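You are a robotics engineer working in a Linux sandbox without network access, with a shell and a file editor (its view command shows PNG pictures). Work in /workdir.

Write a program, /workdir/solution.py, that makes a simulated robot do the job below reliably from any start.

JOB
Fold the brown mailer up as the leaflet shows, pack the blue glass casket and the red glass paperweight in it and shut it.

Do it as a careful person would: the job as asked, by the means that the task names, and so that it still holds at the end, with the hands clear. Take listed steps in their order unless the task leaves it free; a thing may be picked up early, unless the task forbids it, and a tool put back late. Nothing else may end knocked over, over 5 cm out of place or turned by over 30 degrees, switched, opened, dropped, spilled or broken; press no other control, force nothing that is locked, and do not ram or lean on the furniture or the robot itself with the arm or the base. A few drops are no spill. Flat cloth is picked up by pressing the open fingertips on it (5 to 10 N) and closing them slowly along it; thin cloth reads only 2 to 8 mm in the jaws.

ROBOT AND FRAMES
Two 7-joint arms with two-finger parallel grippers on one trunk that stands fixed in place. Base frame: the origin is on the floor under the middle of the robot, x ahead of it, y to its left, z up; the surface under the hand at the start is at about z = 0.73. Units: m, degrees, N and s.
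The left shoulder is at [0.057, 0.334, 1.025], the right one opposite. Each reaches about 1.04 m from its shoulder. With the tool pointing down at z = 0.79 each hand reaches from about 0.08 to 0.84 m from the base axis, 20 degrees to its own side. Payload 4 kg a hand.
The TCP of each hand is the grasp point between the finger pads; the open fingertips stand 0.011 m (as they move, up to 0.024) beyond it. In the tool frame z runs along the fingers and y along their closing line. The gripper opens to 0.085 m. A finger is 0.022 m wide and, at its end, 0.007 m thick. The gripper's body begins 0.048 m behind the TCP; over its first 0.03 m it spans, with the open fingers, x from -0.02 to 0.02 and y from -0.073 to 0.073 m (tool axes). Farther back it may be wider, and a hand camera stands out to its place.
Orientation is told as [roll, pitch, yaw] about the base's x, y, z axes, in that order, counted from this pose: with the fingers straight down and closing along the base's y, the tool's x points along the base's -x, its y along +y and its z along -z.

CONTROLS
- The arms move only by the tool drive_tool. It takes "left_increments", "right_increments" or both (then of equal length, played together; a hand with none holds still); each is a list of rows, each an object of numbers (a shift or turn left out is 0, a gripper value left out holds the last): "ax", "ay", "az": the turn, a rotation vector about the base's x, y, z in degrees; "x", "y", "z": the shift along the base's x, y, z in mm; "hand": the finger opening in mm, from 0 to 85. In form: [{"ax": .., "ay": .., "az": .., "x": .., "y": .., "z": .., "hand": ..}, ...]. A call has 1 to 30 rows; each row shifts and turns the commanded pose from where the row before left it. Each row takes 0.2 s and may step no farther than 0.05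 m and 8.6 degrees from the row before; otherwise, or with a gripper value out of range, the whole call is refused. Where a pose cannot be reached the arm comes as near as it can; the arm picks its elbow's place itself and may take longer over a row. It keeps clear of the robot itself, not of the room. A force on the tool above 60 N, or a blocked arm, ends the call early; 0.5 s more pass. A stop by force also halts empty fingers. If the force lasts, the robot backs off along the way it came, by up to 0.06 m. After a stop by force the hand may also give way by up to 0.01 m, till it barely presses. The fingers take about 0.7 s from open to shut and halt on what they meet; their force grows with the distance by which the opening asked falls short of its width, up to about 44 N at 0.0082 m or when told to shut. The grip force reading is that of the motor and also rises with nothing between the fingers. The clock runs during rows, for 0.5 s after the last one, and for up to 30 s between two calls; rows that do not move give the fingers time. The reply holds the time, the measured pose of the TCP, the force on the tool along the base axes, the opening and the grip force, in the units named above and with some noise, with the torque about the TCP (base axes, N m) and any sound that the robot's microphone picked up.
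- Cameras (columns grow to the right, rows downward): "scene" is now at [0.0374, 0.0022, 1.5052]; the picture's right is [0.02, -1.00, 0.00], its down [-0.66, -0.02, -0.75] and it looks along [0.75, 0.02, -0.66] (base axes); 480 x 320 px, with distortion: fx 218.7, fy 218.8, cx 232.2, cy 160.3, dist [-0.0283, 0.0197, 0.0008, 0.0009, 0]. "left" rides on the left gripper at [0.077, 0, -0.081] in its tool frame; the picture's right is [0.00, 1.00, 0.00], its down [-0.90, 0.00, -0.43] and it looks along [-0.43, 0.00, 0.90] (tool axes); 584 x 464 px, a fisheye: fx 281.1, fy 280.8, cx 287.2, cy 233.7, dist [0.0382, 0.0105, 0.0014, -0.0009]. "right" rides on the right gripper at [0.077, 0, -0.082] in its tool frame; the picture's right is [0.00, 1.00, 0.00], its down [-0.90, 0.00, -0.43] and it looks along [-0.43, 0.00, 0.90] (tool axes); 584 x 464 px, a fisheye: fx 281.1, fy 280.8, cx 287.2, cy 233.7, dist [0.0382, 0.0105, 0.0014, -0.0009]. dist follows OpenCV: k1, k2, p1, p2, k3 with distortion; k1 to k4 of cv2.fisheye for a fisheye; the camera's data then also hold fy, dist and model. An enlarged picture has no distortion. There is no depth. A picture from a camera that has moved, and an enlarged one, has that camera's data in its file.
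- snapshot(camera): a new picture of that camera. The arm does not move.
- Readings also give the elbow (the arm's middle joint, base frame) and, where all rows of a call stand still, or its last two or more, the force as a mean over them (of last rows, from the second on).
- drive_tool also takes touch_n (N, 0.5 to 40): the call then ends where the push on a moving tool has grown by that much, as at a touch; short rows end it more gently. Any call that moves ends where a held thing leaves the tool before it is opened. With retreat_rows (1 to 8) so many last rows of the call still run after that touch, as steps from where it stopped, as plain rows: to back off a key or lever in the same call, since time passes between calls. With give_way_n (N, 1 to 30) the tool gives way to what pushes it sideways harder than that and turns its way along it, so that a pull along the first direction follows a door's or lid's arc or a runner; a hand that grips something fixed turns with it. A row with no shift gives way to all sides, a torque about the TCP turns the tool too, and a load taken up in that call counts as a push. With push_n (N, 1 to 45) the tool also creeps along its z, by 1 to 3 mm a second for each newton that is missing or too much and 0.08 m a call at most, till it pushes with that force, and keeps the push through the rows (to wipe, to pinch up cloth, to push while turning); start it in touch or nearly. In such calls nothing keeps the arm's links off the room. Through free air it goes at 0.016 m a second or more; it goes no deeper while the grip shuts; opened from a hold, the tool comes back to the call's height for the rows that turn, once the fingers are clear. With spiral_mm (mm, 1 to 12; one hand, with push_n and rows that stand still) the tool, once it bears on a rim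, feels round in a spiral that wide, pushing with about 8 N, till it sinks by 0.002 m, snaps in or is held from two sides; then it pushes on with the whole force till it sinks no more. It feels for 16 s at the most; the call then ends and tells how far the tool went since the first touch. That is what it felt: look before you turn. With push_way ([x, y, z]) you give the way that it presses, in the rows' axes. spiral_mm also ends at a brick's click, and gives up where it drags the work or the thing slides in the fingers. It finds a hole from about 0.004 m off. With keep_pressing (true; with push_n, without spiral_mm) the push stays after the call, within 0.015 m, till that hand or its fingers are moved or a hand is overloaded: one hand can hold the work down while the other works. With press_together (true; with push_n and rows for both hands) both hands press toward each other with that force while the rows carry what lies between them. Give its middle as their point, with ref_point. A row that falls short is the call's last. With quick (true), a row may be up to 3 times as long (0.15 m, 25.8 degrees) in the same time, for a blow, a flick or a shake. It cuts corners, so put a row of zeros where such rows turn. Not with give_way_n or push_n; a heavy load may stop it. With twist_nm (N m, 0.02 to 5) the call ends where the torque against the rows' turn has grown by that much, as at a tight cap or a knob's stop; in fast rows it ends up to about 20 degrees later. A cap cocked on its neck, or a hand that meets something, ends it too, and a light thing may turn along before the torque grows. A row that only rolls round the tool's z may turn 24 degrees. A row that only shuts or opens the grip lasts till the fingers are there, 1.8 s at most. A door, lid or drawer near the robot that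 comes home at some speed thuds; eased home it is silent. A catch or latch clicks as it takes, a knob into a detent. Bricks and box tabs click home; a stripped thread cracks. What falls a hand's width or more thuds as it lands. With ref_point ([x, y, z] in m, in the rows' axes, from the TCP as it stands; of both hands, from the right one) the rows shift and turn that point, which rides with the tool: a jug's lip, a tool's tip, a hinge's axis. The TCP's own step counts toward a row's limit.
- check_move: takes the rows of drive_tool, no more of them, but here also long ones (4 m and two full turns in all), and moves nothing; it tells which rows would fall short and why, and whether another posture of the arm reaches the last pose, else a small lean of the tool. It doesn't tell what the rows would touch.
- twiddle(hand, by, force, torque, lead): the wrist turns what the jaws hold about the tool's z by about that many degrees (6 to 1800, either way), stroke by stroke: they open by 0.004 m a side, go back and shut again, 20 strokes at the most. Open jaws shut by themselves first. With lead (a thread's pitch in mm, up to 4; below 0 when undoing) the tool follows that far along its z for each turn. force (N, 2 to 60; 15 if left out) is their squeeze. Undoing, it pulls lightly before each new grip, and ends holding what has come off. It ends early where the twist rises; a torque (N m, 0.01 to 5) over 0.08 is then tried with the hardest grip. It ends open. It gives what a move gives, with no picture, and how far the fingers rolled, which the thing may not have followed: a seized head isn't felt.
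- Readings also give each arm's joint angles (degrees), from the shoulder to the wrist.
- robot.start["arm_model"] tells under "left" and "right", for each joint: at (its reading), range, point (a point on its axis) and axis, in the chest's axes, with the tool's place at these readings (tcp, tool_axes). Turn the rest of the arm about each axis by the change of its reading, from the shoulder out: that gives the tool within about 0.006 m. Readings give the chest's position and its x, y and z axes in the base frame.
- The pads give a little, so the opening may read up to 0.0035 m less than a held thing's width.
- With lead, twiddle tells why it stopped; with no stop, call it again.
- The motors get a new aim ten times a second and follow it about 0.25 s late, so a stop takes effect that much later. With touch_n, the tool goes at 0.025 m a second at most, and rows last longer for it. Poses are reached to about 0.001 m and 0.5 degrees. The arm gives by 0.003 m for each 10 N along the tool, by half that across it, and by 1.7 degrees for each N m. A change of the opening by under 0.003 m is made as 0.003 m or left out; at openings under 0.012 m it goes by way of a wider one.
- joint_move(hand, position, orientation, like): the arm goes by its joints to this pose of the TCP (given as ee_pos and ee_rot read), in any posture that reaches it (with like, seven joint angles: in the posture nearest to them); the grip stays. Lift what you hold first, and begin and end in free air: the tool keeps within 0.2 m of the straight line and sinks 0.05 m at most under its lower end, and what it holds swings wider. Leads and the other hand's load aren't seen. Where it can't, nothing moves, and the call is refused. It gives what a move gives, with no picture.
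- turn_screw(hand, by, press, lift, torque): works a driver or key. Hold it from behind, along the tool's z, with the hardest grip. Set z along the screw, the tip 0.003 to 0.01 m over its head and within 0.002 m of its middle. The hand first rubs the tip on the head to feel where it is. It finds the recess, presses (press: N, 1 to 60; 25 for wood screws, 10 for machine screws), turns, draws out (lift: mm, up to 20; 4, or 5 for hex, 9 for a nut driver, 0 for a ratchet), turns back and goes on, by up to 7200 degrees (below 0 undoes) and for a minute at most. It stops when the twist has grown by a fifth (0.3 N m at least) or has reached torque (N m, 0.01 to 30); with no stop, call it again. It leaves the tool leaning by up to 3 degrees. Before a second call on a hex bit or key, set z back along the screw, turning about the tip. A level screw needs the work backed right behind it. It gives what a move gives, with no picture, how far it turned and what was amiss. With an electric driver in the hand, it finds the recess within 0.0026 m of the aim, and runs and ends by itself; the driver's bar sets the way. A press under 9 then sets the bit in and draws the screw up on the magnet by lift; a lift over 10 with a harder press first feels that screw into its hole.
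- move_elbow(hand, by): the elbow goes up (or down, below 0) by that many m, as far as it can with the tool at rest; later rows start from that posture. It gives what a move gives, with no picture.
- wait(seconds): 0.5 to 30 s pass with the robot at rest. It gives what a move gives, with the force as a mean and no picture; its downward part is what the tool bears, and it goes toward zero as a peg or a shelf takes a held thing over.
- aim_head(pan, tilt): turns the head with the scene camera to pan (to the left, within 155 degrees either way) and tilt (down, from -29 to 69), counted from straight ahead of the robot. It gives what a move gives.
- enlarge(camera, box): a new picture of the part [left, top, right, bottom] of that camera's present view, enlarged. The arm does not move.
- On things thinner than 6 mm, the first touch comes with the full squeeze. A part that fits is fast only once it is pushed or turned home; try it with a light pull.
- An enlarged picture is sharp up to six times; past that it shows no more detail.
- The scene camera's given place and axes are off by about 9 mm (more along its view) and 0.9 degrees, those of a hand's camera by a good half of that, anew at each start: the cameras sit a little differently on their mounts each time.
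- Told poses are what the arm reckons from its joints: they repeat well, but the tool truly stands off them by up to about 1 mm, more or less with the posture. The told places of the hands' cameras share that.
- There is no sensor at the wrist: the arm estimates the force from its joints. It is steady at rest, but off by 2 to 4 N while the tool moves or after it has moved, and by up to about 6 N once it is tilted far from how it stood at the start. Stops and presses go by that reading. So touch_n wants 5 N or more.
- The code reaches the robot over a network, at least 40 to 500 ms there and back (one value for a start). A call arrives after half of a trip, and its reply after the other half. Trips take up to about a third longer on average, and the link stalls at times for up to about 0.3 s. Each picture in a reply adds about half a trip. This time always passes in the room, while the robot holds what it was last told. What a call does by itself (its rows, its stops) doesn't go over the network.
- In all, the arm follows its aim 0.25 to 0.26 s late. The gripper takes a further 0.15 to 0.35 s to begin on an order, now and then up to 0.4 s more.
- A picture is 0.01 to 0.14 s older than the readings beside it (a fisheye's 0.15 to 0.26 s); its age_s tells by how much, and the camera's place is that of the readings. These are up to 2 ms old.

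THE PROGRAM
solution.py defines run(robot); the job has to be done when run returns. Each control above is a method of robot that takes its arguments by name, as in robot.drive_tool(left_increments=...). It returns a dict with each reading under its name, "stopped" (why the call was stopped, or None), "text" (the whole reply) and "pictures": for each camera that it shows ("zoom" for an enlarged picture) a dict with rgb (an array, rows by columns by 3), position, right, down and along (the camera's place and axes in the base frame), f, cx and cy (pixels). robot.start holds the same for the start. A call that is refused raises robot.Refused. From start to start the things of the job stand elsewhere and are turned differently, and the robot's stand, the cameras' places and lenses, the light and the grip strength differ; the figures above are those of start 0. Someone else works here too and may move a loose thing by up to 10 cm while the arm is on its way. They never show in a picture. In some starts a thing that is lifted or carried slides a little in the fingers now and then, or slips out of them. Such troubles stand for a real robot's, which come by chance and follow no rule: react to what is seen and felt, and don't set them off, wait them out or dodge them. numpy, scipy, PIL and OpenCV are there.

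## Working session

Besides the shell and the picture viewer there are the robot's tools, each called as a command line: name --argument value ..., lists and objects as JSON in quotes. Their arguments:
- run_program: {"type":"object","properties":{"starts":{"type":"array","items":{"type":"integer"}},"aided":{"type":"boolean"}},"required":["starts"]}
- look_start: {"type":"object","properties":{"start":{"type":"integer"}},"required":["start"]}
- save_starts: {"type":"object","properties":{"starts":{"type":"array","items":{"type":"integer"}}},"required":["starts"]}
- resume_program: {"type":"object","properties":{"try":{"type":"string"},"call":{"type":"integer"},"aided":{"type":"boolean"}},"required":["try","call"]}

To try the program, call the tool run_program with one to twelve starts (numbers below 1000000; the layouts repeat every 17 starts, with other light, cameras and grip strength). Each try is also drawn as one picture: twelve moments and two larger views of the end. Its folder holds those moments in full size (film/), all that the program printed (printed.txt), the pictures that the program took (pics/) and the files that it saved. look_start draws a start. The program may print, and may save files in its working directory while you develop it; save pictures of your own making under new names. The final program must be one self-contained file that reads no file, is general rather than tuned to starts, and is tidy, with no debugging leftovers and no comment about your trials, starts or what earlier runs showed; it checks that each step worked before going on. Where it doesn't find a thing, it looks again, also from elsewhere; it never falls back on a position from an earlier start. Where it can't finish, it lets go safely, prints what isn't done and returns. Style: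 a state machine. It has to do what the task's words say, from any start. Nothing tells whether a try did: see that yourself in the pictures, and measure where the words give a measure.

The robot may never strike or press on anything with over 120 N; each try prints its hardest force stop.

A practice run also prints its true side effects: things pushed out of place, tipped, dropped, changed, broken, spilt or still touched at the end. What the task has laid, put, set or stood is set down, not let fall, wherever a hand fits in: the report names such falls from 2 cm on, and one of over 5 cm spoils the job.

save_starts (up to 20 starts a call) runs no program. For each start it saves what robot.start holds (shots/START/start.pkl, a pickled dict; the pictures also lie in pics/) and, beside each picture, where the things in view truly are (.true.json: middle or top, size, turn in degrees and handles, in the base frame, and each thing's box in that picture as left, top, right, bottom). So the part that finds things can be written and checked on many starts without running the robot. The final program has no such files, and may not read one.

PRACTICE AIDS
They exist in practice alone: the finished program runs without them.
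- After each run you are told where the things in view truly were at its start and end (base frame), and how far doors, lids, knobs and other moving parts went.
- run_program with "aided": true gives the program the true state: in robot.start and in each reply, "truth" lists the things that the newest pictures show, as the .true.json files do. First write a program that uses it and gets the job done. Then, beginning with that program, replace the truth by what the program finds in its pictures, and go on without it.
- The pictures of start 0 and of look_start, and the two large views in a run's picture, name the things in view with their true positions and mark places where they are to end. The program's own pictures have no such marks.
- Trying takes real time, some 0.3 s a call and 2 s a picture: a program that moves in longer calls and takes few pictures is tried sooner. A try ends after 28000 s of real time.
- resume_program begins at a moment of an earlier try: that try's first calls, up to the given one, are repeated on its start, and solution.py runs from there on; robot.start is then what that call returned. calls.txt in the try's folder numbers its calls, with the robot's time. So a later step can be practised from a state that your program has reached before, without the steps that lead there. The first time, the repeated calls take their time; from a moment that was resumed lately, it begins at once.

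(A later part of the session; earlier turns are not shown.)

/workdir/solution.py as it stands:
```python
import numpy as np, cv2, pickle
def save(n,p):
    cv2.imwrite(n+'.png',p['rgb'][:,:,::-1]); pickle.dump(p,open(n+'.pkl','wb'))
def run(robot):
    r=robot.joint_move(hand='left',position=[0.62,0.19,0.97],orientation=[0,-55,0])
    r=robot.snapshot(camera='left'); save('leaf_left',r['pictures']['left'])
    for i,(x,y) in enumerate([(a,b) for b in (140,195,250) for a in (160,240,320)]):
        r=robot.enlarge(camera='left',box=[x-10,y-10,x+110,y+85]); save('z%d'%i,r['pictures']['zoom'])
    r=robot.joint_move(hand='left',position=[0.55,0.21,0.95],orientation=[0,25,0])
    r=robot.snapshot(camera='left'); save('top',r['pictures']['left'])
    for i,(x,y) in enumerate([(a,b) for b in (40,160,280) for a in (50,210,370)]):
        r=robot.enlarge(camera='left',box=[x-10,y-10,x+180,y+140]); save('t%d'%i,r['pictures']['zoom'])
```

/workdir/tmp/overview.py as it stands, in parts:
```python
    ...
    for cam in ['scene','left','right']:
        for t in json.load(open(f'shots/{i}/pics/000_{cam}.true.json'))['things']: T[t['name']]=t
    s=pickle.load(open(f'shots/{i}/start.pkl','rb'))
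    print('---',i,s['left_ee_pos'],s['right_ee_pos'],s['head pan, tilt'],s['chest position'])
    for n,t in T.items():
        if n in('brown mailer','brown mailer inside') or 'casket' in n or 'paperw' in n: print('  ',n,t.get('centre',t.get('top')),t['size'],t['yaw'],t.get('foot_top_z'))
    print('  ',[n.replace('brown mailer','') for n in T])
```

View /workdir/tmp/z.png

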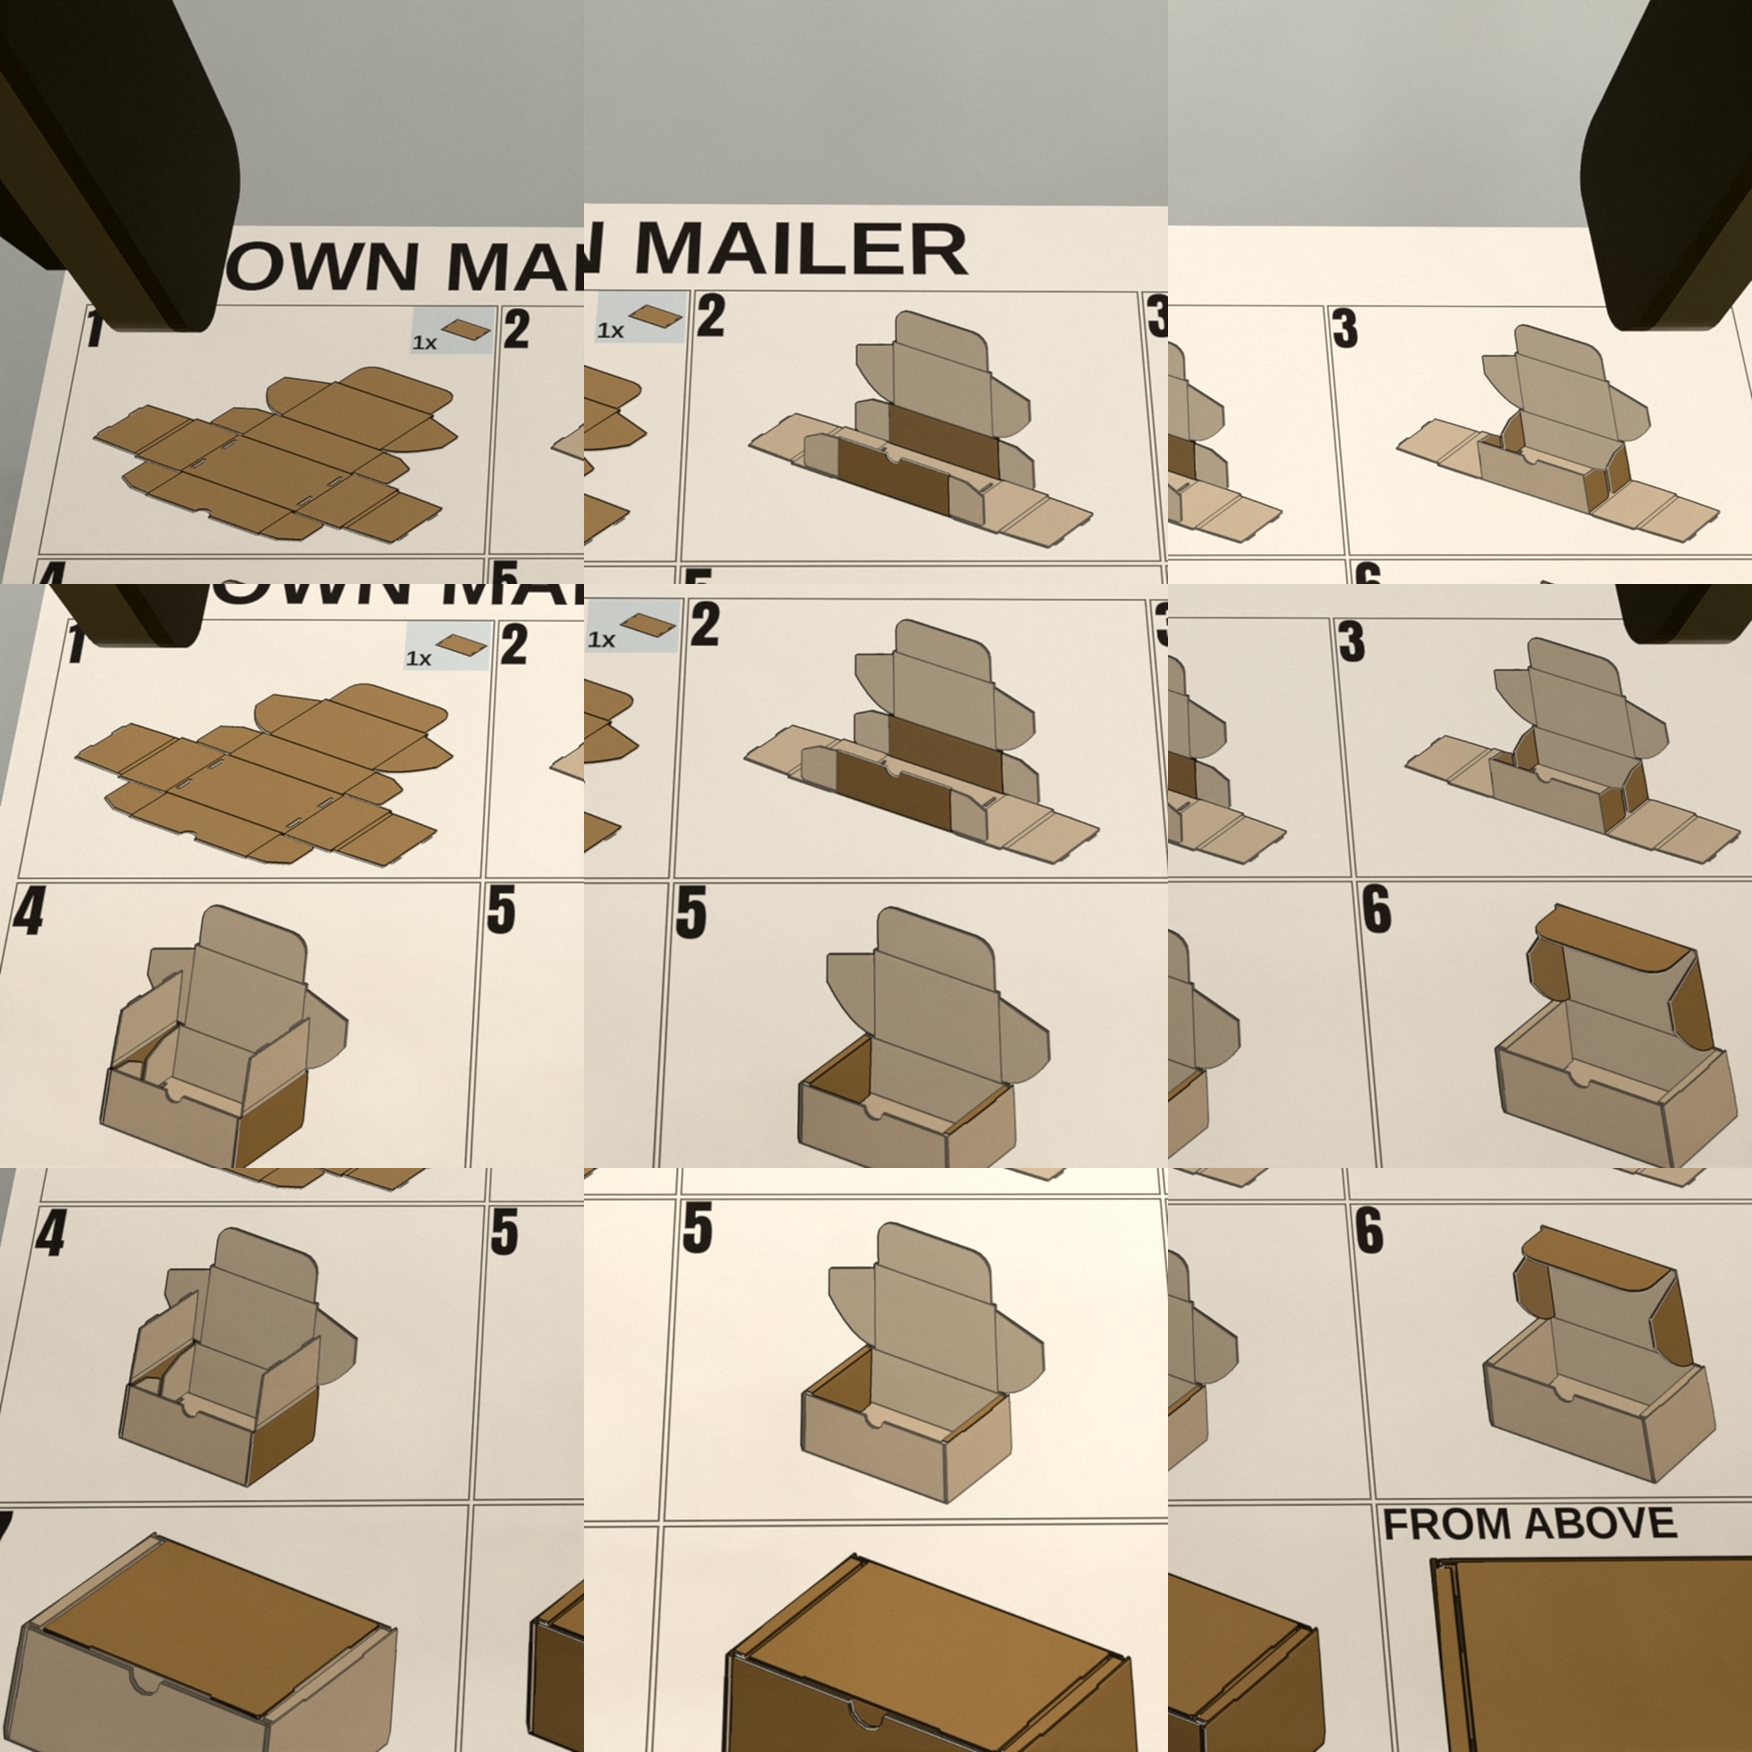

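View /workdir/tmp/t.png

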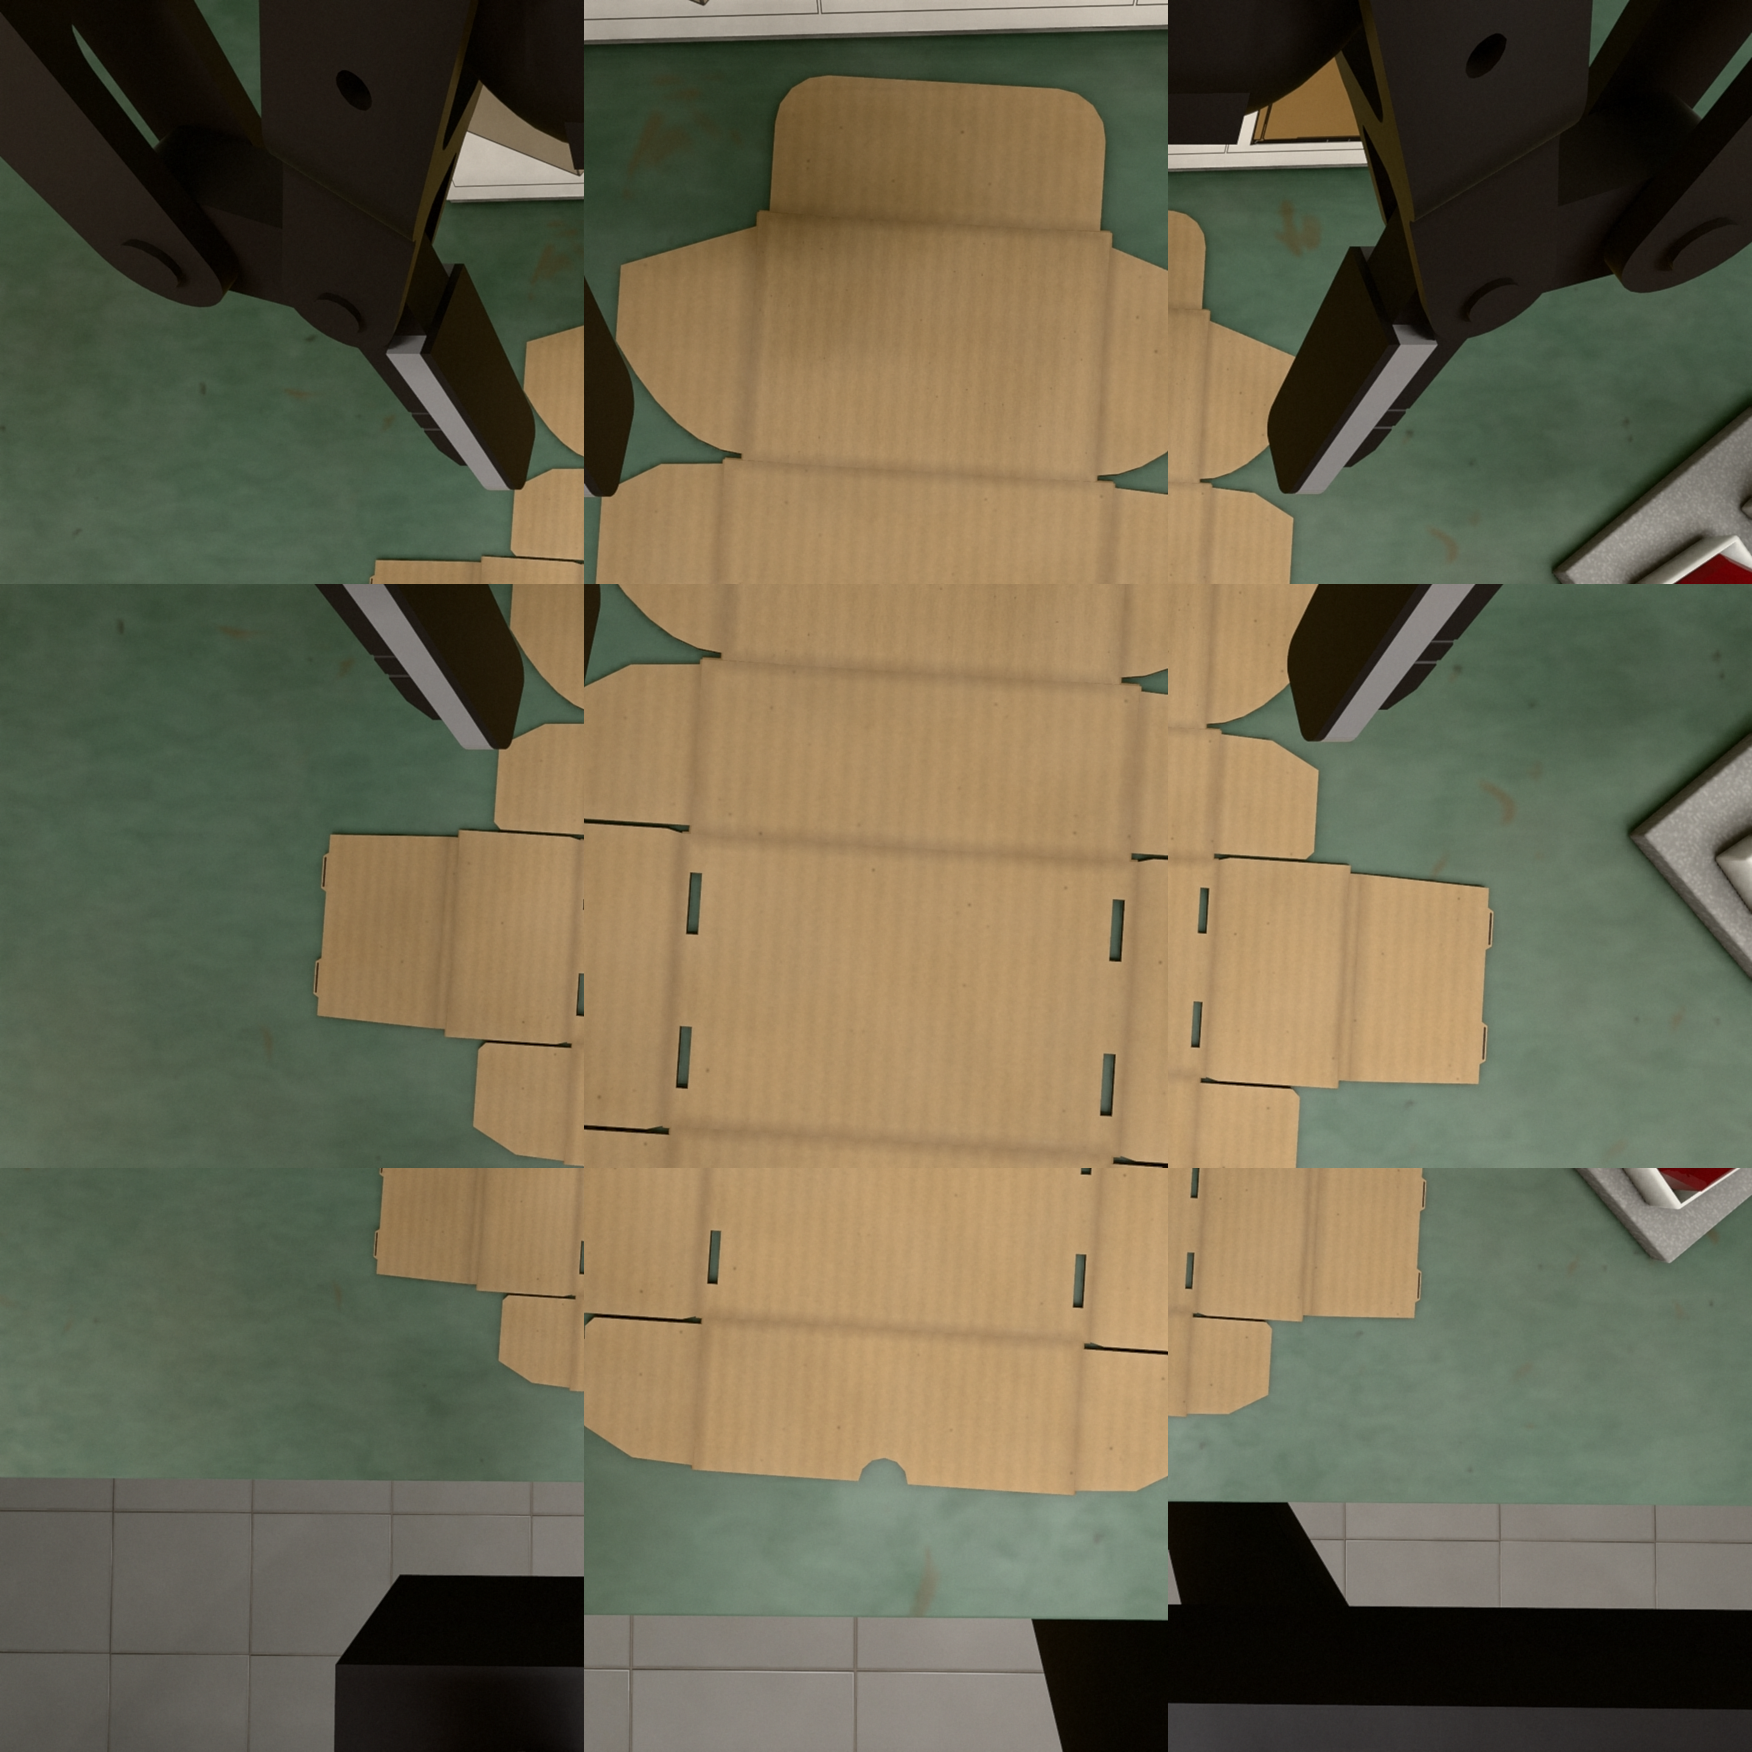

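```bash
cd /workdir; cat > tmp/ortho.py <<'E'
import pickle, cv2, numpy as np, json
def proj(p,P):
    d=P-np.array(p['position']); x=d@np.array(p['right']); y=d@np.array(p['down']); z=d@np.array(p['along'])
    return p['f']*x/z+p['cx'], p.get('fy',p['f'])*y/z+p['cy']
d='runs/003_start5/'
yaw=np.radians(-93.3); c=np.array([0.465,0.213,0.733])
u=np.array([np.cos(yaw),np.sin(yaw),0]); v=np.array([-np.sin(yaw),np.cos(yaw),0])
S=3
U,V=np.meshgrid(np.arange(-250*S,250*S)/S,np.arange(310*S,-140*S,-1)/S)
P=c+U[...,None]*u/1000+V[...,None]*v/1000
out=np.zeros(U.shape+(3,),np.uint8)
for i in [0,2,6,8,3,5,1,7,4]:
    p=pickle.load(open(d+'t%d.pkl'%i,'rb'))
    if i==4: print({k:v for k,v in p.items() if k!='rgb'})
    x,y=proj(p,P)
    im=cv2.remap(p['rgb'][:,:,::-1].copy(),x.astype('f4'),y.astype('f4'),cv2.INTER_LINEAR)
    ok=(x>1)&(x<582)&(y>1)&(y<582)
    out[ok]=im[ok]
cv2.imwrite('tmp/ortho_raw.png',out)
for a in range(-240,250,20):
    cv2.line(out,((a+250)*S,0),((a+250)*S,2000),(255,255,255) if a%100==0 else (200,120,60),1); cv2.putText(out,str(a),((a+250)*S+2,12),0,.4,(0,255,255))
for a in range(-120,310,20):
    cv2.line(out,(0,(310-a)*S),(2000,(310-a)*S),(255,255,255) if a%100==0 else (200,120,60),1); cv2.putText(out,str(a),(2,(310-a)*S-2),0,.4,(0,255,255))
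cv2.imwrite('tmp/ortho.png',out)
# pivots in mailer frame, averaged over starts
acc={}
for i in range(17):
    T={}
    for cam in ['scene','left','right']:
        for t in json.load(open(f'shots/{i}/pics/000_{cam}.true.json'))['things']: T[t['name']]=t
    m=T['brown mailer']; y=np.radians(m['yaw']); R=np.array([[np.cos(y),np.sin(y),0],[-np.sin(y),np.cos(y),0],[0,0,1]])
    for n,t in T.items():
        if 'pivot' in t and 'mailer' in n:
            acc.setdefault(n,[]).append(np.r_[R@(np.array(t['pivot'])-m['centre']),R@(np.array(t['centre'])-m['centre']),R@(np.array(t.get('handles',[t['centre']])[0])-m['centre'])]*1000)
    print(i,[ (n,t['centre'],t['size'],t['yaw']) for n,t in T.items() if n in('order board','mailer leaflet')])
for n,a in acc.items(): print(n,len(a),np.round(np.mean(a,0),1))
E
python3 tmp/ortho.py
```

```text
{'position': array([0.5139, 0.2105, 1.0547]), 'right': array([-1.6e-03,  1.0e+00,  5.0e-04]), 'down': array([0.9999, 0.0015, 0.0107]), 'along': array([ 1.070e-02,  5.000e-04, -9.999e-01]), 'f': 811.9, 'cx': 266.1, 'cy': 319.7, 'age_s': 0.207}
0 []
1 []
2 [('order board', [0.661, -0.312, 0.735], [0.12, 0.21, 0.01], -5.0)]
3 []
4 [('order board', [0.489, -0.086, 0.735], [0.12, 0.21, 0.01], -78.0)]
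5 [('order board', [0.552, -0.212, 0.735], [0.12, 0.21, 0.01], -140.0)]
6 []
7 [('order board', [0.494, -0.192, 0.735], [0.12, 0.21, 0.01], -10.0)]
8 []
9 [('order board', [0.561, -0.092, 0.735], [0.12, 0.21, 0.01], 99.0)]
10 []
11 [('order board', [0.536, -0.212, 0.735], [0.12, 0.21, 0.01], -163.0)]
12 [('order board', [0.557, -0.162, 0.735], [0.12, 0.21, 0.01], -172.0), ('mailer leaflet', [0.86, 0.31, 0.863], [0.42, 0.193, 0.265], -86.0)]
13 [('order board', [0.675, -0.143, 0.735], [0.12, 0.21, 0.01], 16.0)]
14 [('order board', [0.495, -0.231, 0.735], [0.12, 0.21, 0.01], -77.0)]
15 [('order board', [0.632, -0.206, 0.735], [0.12, 0.21, 0.01], -90.0)]
16 [('order board', [0.586, -0.24, 0.735], [0.12, 0.21, 0.01], -134.0)]
brown mailer left wall top 17 [-156.3    0.     0.  -159.9   -0.     0.  -159.9   -0.     0. ]
brown mailer left outer wall 17 [-8.830e+01  1.000e-01  0.000e+00 -1.224e+02  1.000e-01  0.000e+00
 -1.224e+02  1.000e-01  0.000e+00]
brown mailer left inner wall 15 [-1.630e+02  0.000e+00  0.000e+00 -1.964e+02  2.000e-01  0.000e+00
 -2.224e+02  1.000e-01  0.000e+00]
brown mailer left front ear 13 [ -85.   -91.2    0.  -110.1  -89.1    0.  -129.4  -85.1    0. ]
brown mailer left back ear 16 [ -84.9   91.4    0.  -110.1   89.2    0.  -129.3   85.3    0. ]
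brown mailer front wall 12 [  0.  -56.3   0.   -0.1 -90.1   0.   -0.1 -90.1   0. ]
brown mailer back wall 17 [-0.1 56.6  0.  -0.  90.8  0.  -0.  90.8  0. ]
brown mailer left lid wing 15 [ -76.9  177.7    0.  -102.1  179.4    0.  -128.1  190.4    0. ]
brown mailer lid 11 [-0.000e+00  1.246e+02  0.000e+00  1.000e-01  1.796e+02  0.000e+00
  1.000e-01  1.796e+02  0.000e+00]
brown mailer right front ear 9 [ 84.9 -90.9   0.  110.4 -88.8   0.  129.5 -84.8   0. ]
brown mailer right outer wall 13 [ 88.3   0.4   0.  122.4   0.4   0.  122.4   0.4   0. ]
brown mailer right wall top 6 [156.5   0.4   0.  160.    0.7   0.  160.    0.7   0. ]
brown mailer right back ear 8 [ 84.6  91.6   0.  109.9  89.4   0.  129.2  85.9   0. ]
brown mailer tuck flap 5 [  0.6 234.4   0.    0.9 264.4   0.    0.4 287.4   0. ]
brown mailer right inner wall 7 [163.2   0.4   0.  196.6   0.5   0.  222.4   0.5   0. ]
brown mailer right lid wing 4 [ 76.7 178.1   0.  102.  179.6   0.  127.5 190.6   0. ]
```

View /workdir/tmp/ortho.png

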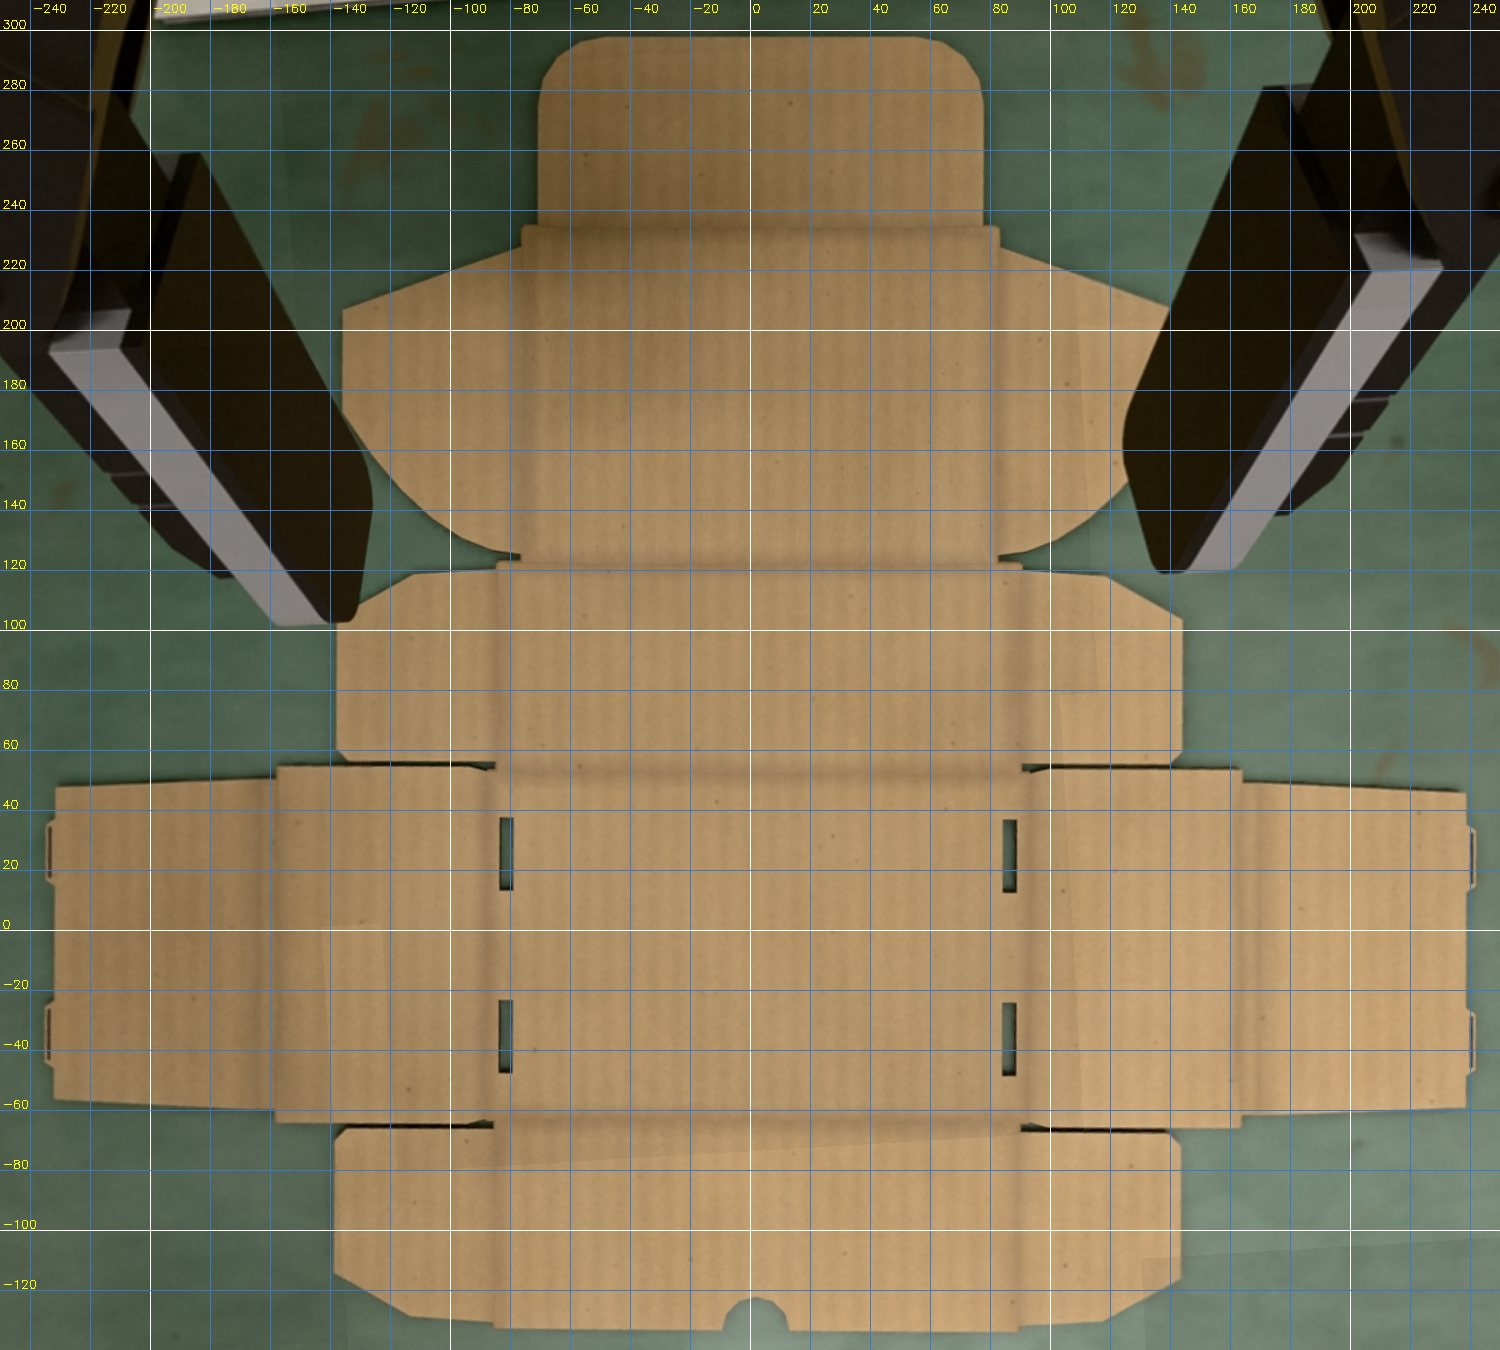

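```bash
cd /workdir; python3 -c "import mujoco" 2>&1; mkdir -p dev; cat > dev/lib.py <<'E'
import numpy as np, cv2, pickle
from scipy.spatial.transform import Rotation as Rot
np.set_printoptions(precision=1,suppress=True,linewidth=200)
R0=np.diag([-1.,1,-1])
def rpy(a): return Rot.from_euler('xyz',a,degrees=True).as_matrix()@R0
def torpy(R): return Rot.from_matrix(R@R0).as_euler('xyz',degrees=True)
def rot(axis,deg):
    a=np.array(axis,float); return Rot.from_rotvec(a/np.linalg.norm(a)*np.radians(deg)).as_matrix()
def unit(v): v=np.array(v,float); return v/np.linalg.norm(v)
def axes(z,x):
    z=unit(z); x=np.array(x,float); x=unit(x-z*(x@z)); return np.c_[x,np.cross(z,x),z]
def ext(w): # fingertip beyond TCP (mm) at opening w (mm)
    return 11+ (np.sqrt(57.1**2-(w/2-5.5)**2)-np.sqrt(57.1**2-37.0**2))
class Bot:
    def __init__(s,robot):
        s.r=robot; s.last=robot.start; s.cmd={}; s.w={}; s.T={}; s.n=0
        for h in('left','right'): s.sync(h); s.w[h]=s.last[h+'_gripper_width']*1000
        s.note(robot.start)
    def note(s,r):
        if 'left_ee_pos' in r: s.last=r
        s.fresh={}
        for t in r.get('truth') or []: s.T[t['name'].replace('brown mailer ','')]=t; s.fresh[t['name'].replace('brown mailer ','')]=t
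        return r
    def meas(s,h): return np.array(s.last[h+'_ee_pos'])*1000, rpy(s.last[h+'_ee_rot'])
    def sync(s,h): s.cmd[h]=s.meas(h)
    def frame(s):
        m=s.T['brown mailer']; s.M=rot([0,0,1],m['yaw']); s.O=np.array(m['centre'])*1000; s.O[2]=730
    def W(s,p): return s.O+s.M@np.array(p,float)
    def tcp(s,tip,R,w):
        R=s.M@R; return s.W(tip)-R[:,2]*ext(w),R,w
    def tip(s,h):
        p,R=s.meas(h); return s.M.T@(p+R[:,2]*ext(s.last[h+'_gripper_width']*1000)-s.O)
    def force(s,h): return s.M.T@np.array(s.last[h+'_ft_force'])
    def go(s,left=None,right=None,step=20,turn=7,tag='',**kw):
        """left/right: list of (tip, R, w) in mailer frame; equal length if both"""
        paths={h:[s.tcp(*q) for q in p] for h,p in(('left',left),('right',right)) if p}
        n=max(len(p) for p in paths.values()); rows={h:[] for h in paths}
        for i in range(n):
            d={}
            for h,p in paths.items():
                q=p[min(i,len(p)-1)]; d[h]=(q[0]-s.cmd[h][0],Rot.from_matrix(q[1]@s.cmd[h][1].T).as_rotvec(degrees=True),s.w[h],q[2]); s.cmd[h]=q[:2]; s.w[h]=q[2]
            k=int(max(1,*[np.ceil(max(np.linalg.norm(a)/step,np.linalg.norm(b)/turn)) for a,b,_,_ in d.values()]))
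            for h,(a,b,w0,w1) in d.items():
                for j in range(k):
                    row=dict(zip(('x','y','z','ax','ay','az'),map(float,np.r_[a,b]/k)))
                    if abs(w1-w0)>.5: row['hand']=float(np.clip(w1,0,85))
                    rows[h].append(row)
        N=len(next(iter(rows.values())))
        for i in range(0,N,30):
            r=s.note(s.r.drive_tool(**{h+'_increments':v[i:i+30] for h,v in rows.items()},**kw))
            if r['stopped']:
                for h in rows: s.sync(h)
                break
        s.log(tag,list(rows)); return r
    def jm(s,h,tip,R,w=None,like=None):
        p,Rw,_=s.tcp(tip,R,s.w[h] if w is None else w)
        kw={} if like is None else {'like':list(like)}
        r=s.note(s.r.joint_move(hand=h,position=list(p/1000),orientation=list(torpy(Rw)),**kw)); s.cmd[h]=(p,Rw); s.log('jm',[h]); print('   ',s.last[h+'_joint angles']); return r
    def log(s,tag,hs):
        o='%-10s t=%.0f'%(tag,s.last['time_s'])
        for h in('left','right'):
            e=s.meas(h)[0]-s.cmd[h][0]
            o+=' | %s tip%s err%s F%s w%.0f'%(h[0],s.tip(h),s.M.T@e,s.force(h),s.last[h+'_gripper_width']*1000)
        if s.last['stopped']: o+=' STOP '+str(s.last['stopped'])
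        extra=[l for l in s.last['text'].split('\n') if not l.startswith(('time_s','left_','right_','chest','head'))]
        print(o,*extra)
        s.angles()
    def angles(s):
        sh=lambda n:''.join(w[0] for w in n.split()) if ' ' in n else n
        m=s.fresh.get('brown mailer')
        if s.fresh: print('      ',' '.join('%s=%.0f'%(sh(n),t['now']) for n,t in sorted(s.fresh.items()) if 'now' in t and abs(t['now'])>.4), '' if m is None else ('M',s.M.T@(np.array(m['centre'])*1000-s.O),m['yaw'],m['tilt']))
    def pix(s,p,P):
        d=P/1000-p['position']; return p['f']*(d@p['right'])/(d@p['along'])+p['cx'],p['f']*(d@p['down'])/(d@p['along'])+p['cy']
    def shot(s,name,at=(0,0,30),half=45):
        if not hasattr(s,'scene'): s.scene=s.note(s.r.snapshot(camera='scene'))['pictures']['scene']
        x,y=s.pix(s.scene,s.W(at)); x=np.clip(x,half*1.5,480-half*1.5); y=np.clip(y,half,320-half)
        r=s.note(s.r.enlarge(camera='scene',box=[int(x-half*1.5),int(y-half),int(x+half*1.5),int(y+half)]))
        s.n+=1; cv2.imwrite('s%02d_%s.png'%(s.n,name),r['pictures']['zoom']['rgb'][:,:,::-1]); s.angles()
    def snap(s,cam,name):
        r=s.note(s.r.snapshot(camera=cam)); s.n+=1; p=r['pictures'][cam]
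        cv2.imwrite('s%02d_%s.png'%(s.n,name),p['rgb'][:,:,::-1]); s.angles(); return p
E
cat > dev/mk.sh <<'E'
#!/bin/bash
cat /workdir/dev/lib.py /workdir/dev/$1.py > /workdir/solution.py; python3 -m py_compile /workdir/solution.py
E
cat > dev/show.py <<'E'
import sys,glob,cv2,numpy as np,os
d=sorted(glob.glob('/workdir/runs/*'))[-1] if len(sys.argv)<2 or sys.argv[1]=='-' else glob.glob('/workdir/runs/%s*'%sys.argv[1])[0]
print(d); print(open(d+'/printed.txt').read()[-14000:])
fs=sorted(glob.glob(d+'/s[0-9]*.png'))
if fs:
    ims=[]
    for f in fs:
        im=cv2.imread(f); s=min(400/im.shape[1],280/im.shape[0]); im=cv2.resize(im,None,fx=s,fy=s,interpolation=cv2.INTER_AREA)
        o=np.zeros((280,400,3),np.uint8); o[:im.shape[0],:im.shape[1]]=im; cv2.putText(o,os.path.basename(f)[:-4],(4,16),0,.55,(0,255,255),2); ims.append(o)
    c=4 if len(ims)>6 else 3
    ims+=[ims[0]*0]*(-len(ims)%c)
    cv2.imwrite('/workdir/tmp/m.png',np.vstack([np.hstack(ims[i:i+c]) for i in range(0,len(ims),c)]))
E
chmod +x dev/mk.sh
cat > dev/e1.py <<'E'
def run(robot):
    b=Bot(robot); b.frame()
    # holder: right hand, leaning to the right
    RH=axes([-.6,0,-.8],[0,-1,0]); 
    RH=axes([-.57,0,-.82],[.82,0,-.57])
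    RH=axes([-.57,0,-.82],[0,-1,0])
    r=b.go(right=[([40,20,120],RH,0)],step=40)
    print(r['text'],r['pictures'].keys() if 'pictures' in r else None, len(r.get('truth') or []))
    b.go(right=[([40,20,12],RH,0)])
    b.go(right=[([40,20,-2],RH,0)],step=2,touch_n=8,tag='touch')
    RL=axes([0,0,-1],[-1,0,0])
    b.go(left=[([-30,-145,150],RL,0)],step=40)
    b.go(left=[([-30,-145,10],RL,0)])
    b.go(left=[([-30,-145,-5],RL,0)],step=2,touch_n=6,tag='touchL')
    z0=b.tip('left')[2]
    b.shot('a',(0,-80,30))
    b.go(left=[([-30,-145,z0+1.5],RL,0)])
    b.go(left=[([-30,-125,z0+1.5],RL,0)],step=2,touch_n=5,tag='edge')
    v0=b.tip('left')[1]
    for a in (5,10,20,30,45):
        b.go(left=[([-30,v0+68*(1-np.cos(np.radians(a))),z0+1.5+68*np.sin(np.radians(a))*.9],RL,0)],step=3,tag='lift%d'%a)
    b.shot('b',(0,-80,30))
    b.go(left=[([-30,-150,40],RL,0)],tag='off')
    b.shot('c',(0,-80,30))
E
dev/mk.sh e1
```

```text
(no output)
```

run_program --starts '[5]' --aided true

```text
start 5: the program ran to its end; ended at 29 s after 18 calls; force stops 0; side effects: post box is still touched; picture: runs/004_start5/film.png
truly, at the start (base frame, m): brown mailer middle [0.465, 0.213, 0.731], turned -93.0 degrees; blue glass casket middle [0.581, -0.246, 0.752], turned -134.0 degrees; brown mailer inside top [0.469, 0.213, 0.733], turned -93.0 degrees; red glass paperweight middle [0.513, -0.166, 0.75], turned 124.0 degrees; brown mailer left back ear middle [0.561, 0.318, 0.731], turned to 0.0 degrees (shut 90.0, open 0.0); brown mailer left wall top middle [0.475, 0.373, 0.731], turned to 0.0 degrees (shut 90.0, open 0.0); brown mailer left lid wing middle [0.65, 0.304, 0.731], turned to 0.0 degrees (shut 90.0, open 0.0); brown mailer left inner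 wall middle [0.477, 0.409, 0.731], turned to 0.0 degrees (shut 90.0, open 0.0); brown mailer left outer wall middle [0.473, 0.335, 0.731], turned to -0.0 degrees (shut 90.0, open 0.0); brown mailer back wall middle [0.556, 0.208, 0.731], turned to -0.0 degrees (shut 90.0, open 0.0); brown mailer lid middle [0.645, 0.202, 0.731], turned to -0.0 degrees (shut 90.0, open 0.0); brown mailer left front ear middle [0.383, 0.328, 0.731], turned to -0.0 degrees (shut 90.0, open 0.0); brown mailer tuck flap middle [0.729, 0.197, 0.731], turned to -0.0 degrees (shut 90.0, open 0.0); brown mailer right inner wall middle [0.454, 0.017, 0.731], turned to 0.0 degrees (shut 90.0, open 0.0); order board middle [0.552, -0.212, 0.735], turned -140.0 degrees; brown mailer front wall middle [0.375, 0.218, 0.731], turned to 0.0 degrees (shut 90.0, open 0.0)
truly, at the end (base frame, m): brown mailer middle [0.467, 0.213, 0.732], turned -93.0 degrees; blue glass casket middle [0.581, -0.246, 0.752], turned -134.0 degrees; brown mailer inside top [0.471, 0.213, 0.733], turned -93.0 degrees; red glass paperweight middle [0.513, -0.166, 0.75], turned 124.0 degrees; brown mailer right outer wall middle [0.459, 0.091, 0.732], turned to 0.0 degrees (shut 90.0, open 0.0); brown mailer front wall middle [0.377, 0.219, 0.732], turned to -0.1 degrees (shut 90.0, open 0.0); brown mailer right back ear middle [0.549, 0.098, 0.732], turned to 0.0 degrees (shut 90.0, open 0.0); brown mailer back wall middle [0.557, 0.208, 0.731], turned to 0.0 degrees (shut 90.0, open 0.0); brown mailer right wall top middle [0.457, 0.054, 0.732], turned to -0.0 degrees (shut 90.0, open 0.0); brown mailer left front ear middle [0.385, 0.329, 0.732], turned to 0.0 degrees (shut 90.0, open 0.0); brown mailer right front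 ear middle [0.371, 0.109, 0.732], turned to 0.0 degrees (shut 90.0, open 0.0); brown mailer right inner wall middle [0.455, 0.017, 0.732], turned to -0.0 degrees (shut 90.0, open 0.0); brown mailer right lid wing middle [0.64, 0.1, 0.731], turned to 0.0 degrees (shut 90.0, open 0.0); brown mailer lid middle [0.646, 0.202, 0.731], turned to -0.0 degrees (shut 90.0, open 0.0); brown mailer left outer wall middle [0.474, 0.336, 0.732], turned to 0.0 degrees (shut 90.0, open 0.0); brown mailer left back ear middle [0.562, 0.318, 0.732], turned to 0.0 degrees (shut 90.0, open 0.0)
truly, parts that move: brown mailer left back ear turns from 90 (shut) to 0 (open) degrees: 0 at the start, 0 to 0 on the way, 0 at the end; brown mailer left wall top turns from 90 (shut) to 0 (open) degrees: 0 at the start, 0 to 0 on the way, 0 at the end; brown mailer left lid wing turns from 90 (shut) to 0 (open) degrees: 0 at the start, 0 to 0 on the way, 0 at the end; brown mailer left inner wall turns from 90 (shut) to 0 (open) degrees: 0 at the start, 0 to 0 on the way, 0 at the end; brown mailer left outer wall turns from 90 (shut) to 0 (open) degrees: -0 at the start, -0 to -0 on the way, 0 at the end; brown mailer back wall turns from 90 (shut) to 0 (open) degrees: -0 at the start, -0 to -0 on the way, 0 at the end; brown mailer lid turns from 90 (shut) to 0 (open) degrees: -0 at the start, -0 to -0 on the way, -0 at the end; brown mailer left front ear turns from 90 (shut) to 0 (open) degrees: -0 at the start, -0 to -0 on the way, 0 at the end
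-0.1  0.1] F[-1.7  1.   1.4] w0 | r tip[40.2 19.4  5.1] err[ 0.3 -1.   0. ] F[-1.5 -1.2  0.4] w0 left joints allow a turn about the tool's z of: [360.0, -150.0]
        ('M', array([0., 0., 1.]), -93.0, 0)
edge       t=20 | l tip[ -29.6 -126.2    2.2] err[0. 0. 0.] F[-0.8  0.5  4.3] w0 | r tip[40.4 19.5  5.2] err[ 0.4 -0.9  0.1] F[-1.  -1.1  0.4] w0 STOP stopped in row 10 (left hand): the force on the tool changed by as much as was asked; the commanded pose now lies on the row's line, as far along as the tool got left joints allow a turn about the tool's z of: [360.0, -150.0] stopped in row 10 (left hand): the force on the tool changed by as much as was asked; the commanded pose now lies on the row's line, as far along as the tool got
        ('M', array([-0.1,  2. ,  2. ]), -93.0, 0)
lift5      t=21 | l tip[ -30.2 -126.8    5.2] err[-0.2 -0.7 -1.2] F[-1.5  0.1 -0.6] w0 | r tip[40.3 19.7  5.2] err[ 0.3 -0.7  0.1] F[-1.1 -0.9  0.2] w0 left joints allow a turn about the tool's z of: [360.0, -150.0]
        ('M', array([-0.1,  2. ,  2. ]), -93.0, 0)
lift10     t=22 | l tip[ -30.2 -125.6   10.7] err[-0.2 -0.3 -1. ] F[-0.6 -0.1 -0.6] w0 | r tip[40.3 19.6  5.2] err[ 0.3 -0.8  0.1] F[-1.1 -0.9  0.1] w0 left joints allow a turn about the tool's z of: [360.0, -150.0]
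        ('M', array([-0.1,  2. ,  2. ]), -93.0, 0)
lift20     t=23 | l tip[ -30.7 -122.7   21.2] err[-0.7 -0.4 -0.8] F[-1.  -0.8  0.7] w0 | r tip[40.3 19.6  5.2] err[ 0.3 -0.8  0.1] F[-1.  -0.9  0.1] w0 left joints allow a turn about the tool's z of: [360.0, -150.0]
        ('M', array([-0.1,  2. ,  2. ]), -93.0, 0)
lift30     t=25 | l tip[ -30.2 -117.7   30.6] err[-0.2 -0.5 -1.1] F[-1.8  0.8 -0.1] w0 | r tip[40.3 19.6  5.2] err[ 0.3 -0.8  0.1] F[-1.1 -1.   0.1] w0 left joints allow a turn about the tool's z of: [350.0, -150.0]
        ('M', array([-0.1,  2. ,  2. ]), -93.0, 0)
lift45     t=27 | l tip[ -30.8 -106.6   42.7] err[-0.8 -0.1 -1.7] F[-0.7 -1.6 -0.2] w0 | r tip[40.3 19.6  5.2] err[ 0.3 -0.8  0.1] F[-1.  -1.   0.2] w0 left joints allow a turn about the tool's z of: [350.0, -150.0]
        ('M', array([-0.1,  2. ,  2. ]), -93.0, 0)
        ('M', array([-0.1,  2. ,  2. ]), -93.0, 0)
off        t=29 | l tip[ -30.4 -151.2   38.5] err[-0.4 -1.1 -1.5] F[-1.2  1.4  1.1] w0 | r tip[40.3 19.6  5.2] err[ 0.3 -0.8  0.1] F[-1.  -0.9  0.2] w0 left joints allow a turn about the tool's z of: [360.0, -150.0]
        ('M', array([-0.1,  2. ,  2. ]), -93.0, 0)
        ('M', array([-0.1,  2. ,  2. ]), -93.0, 0)
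```

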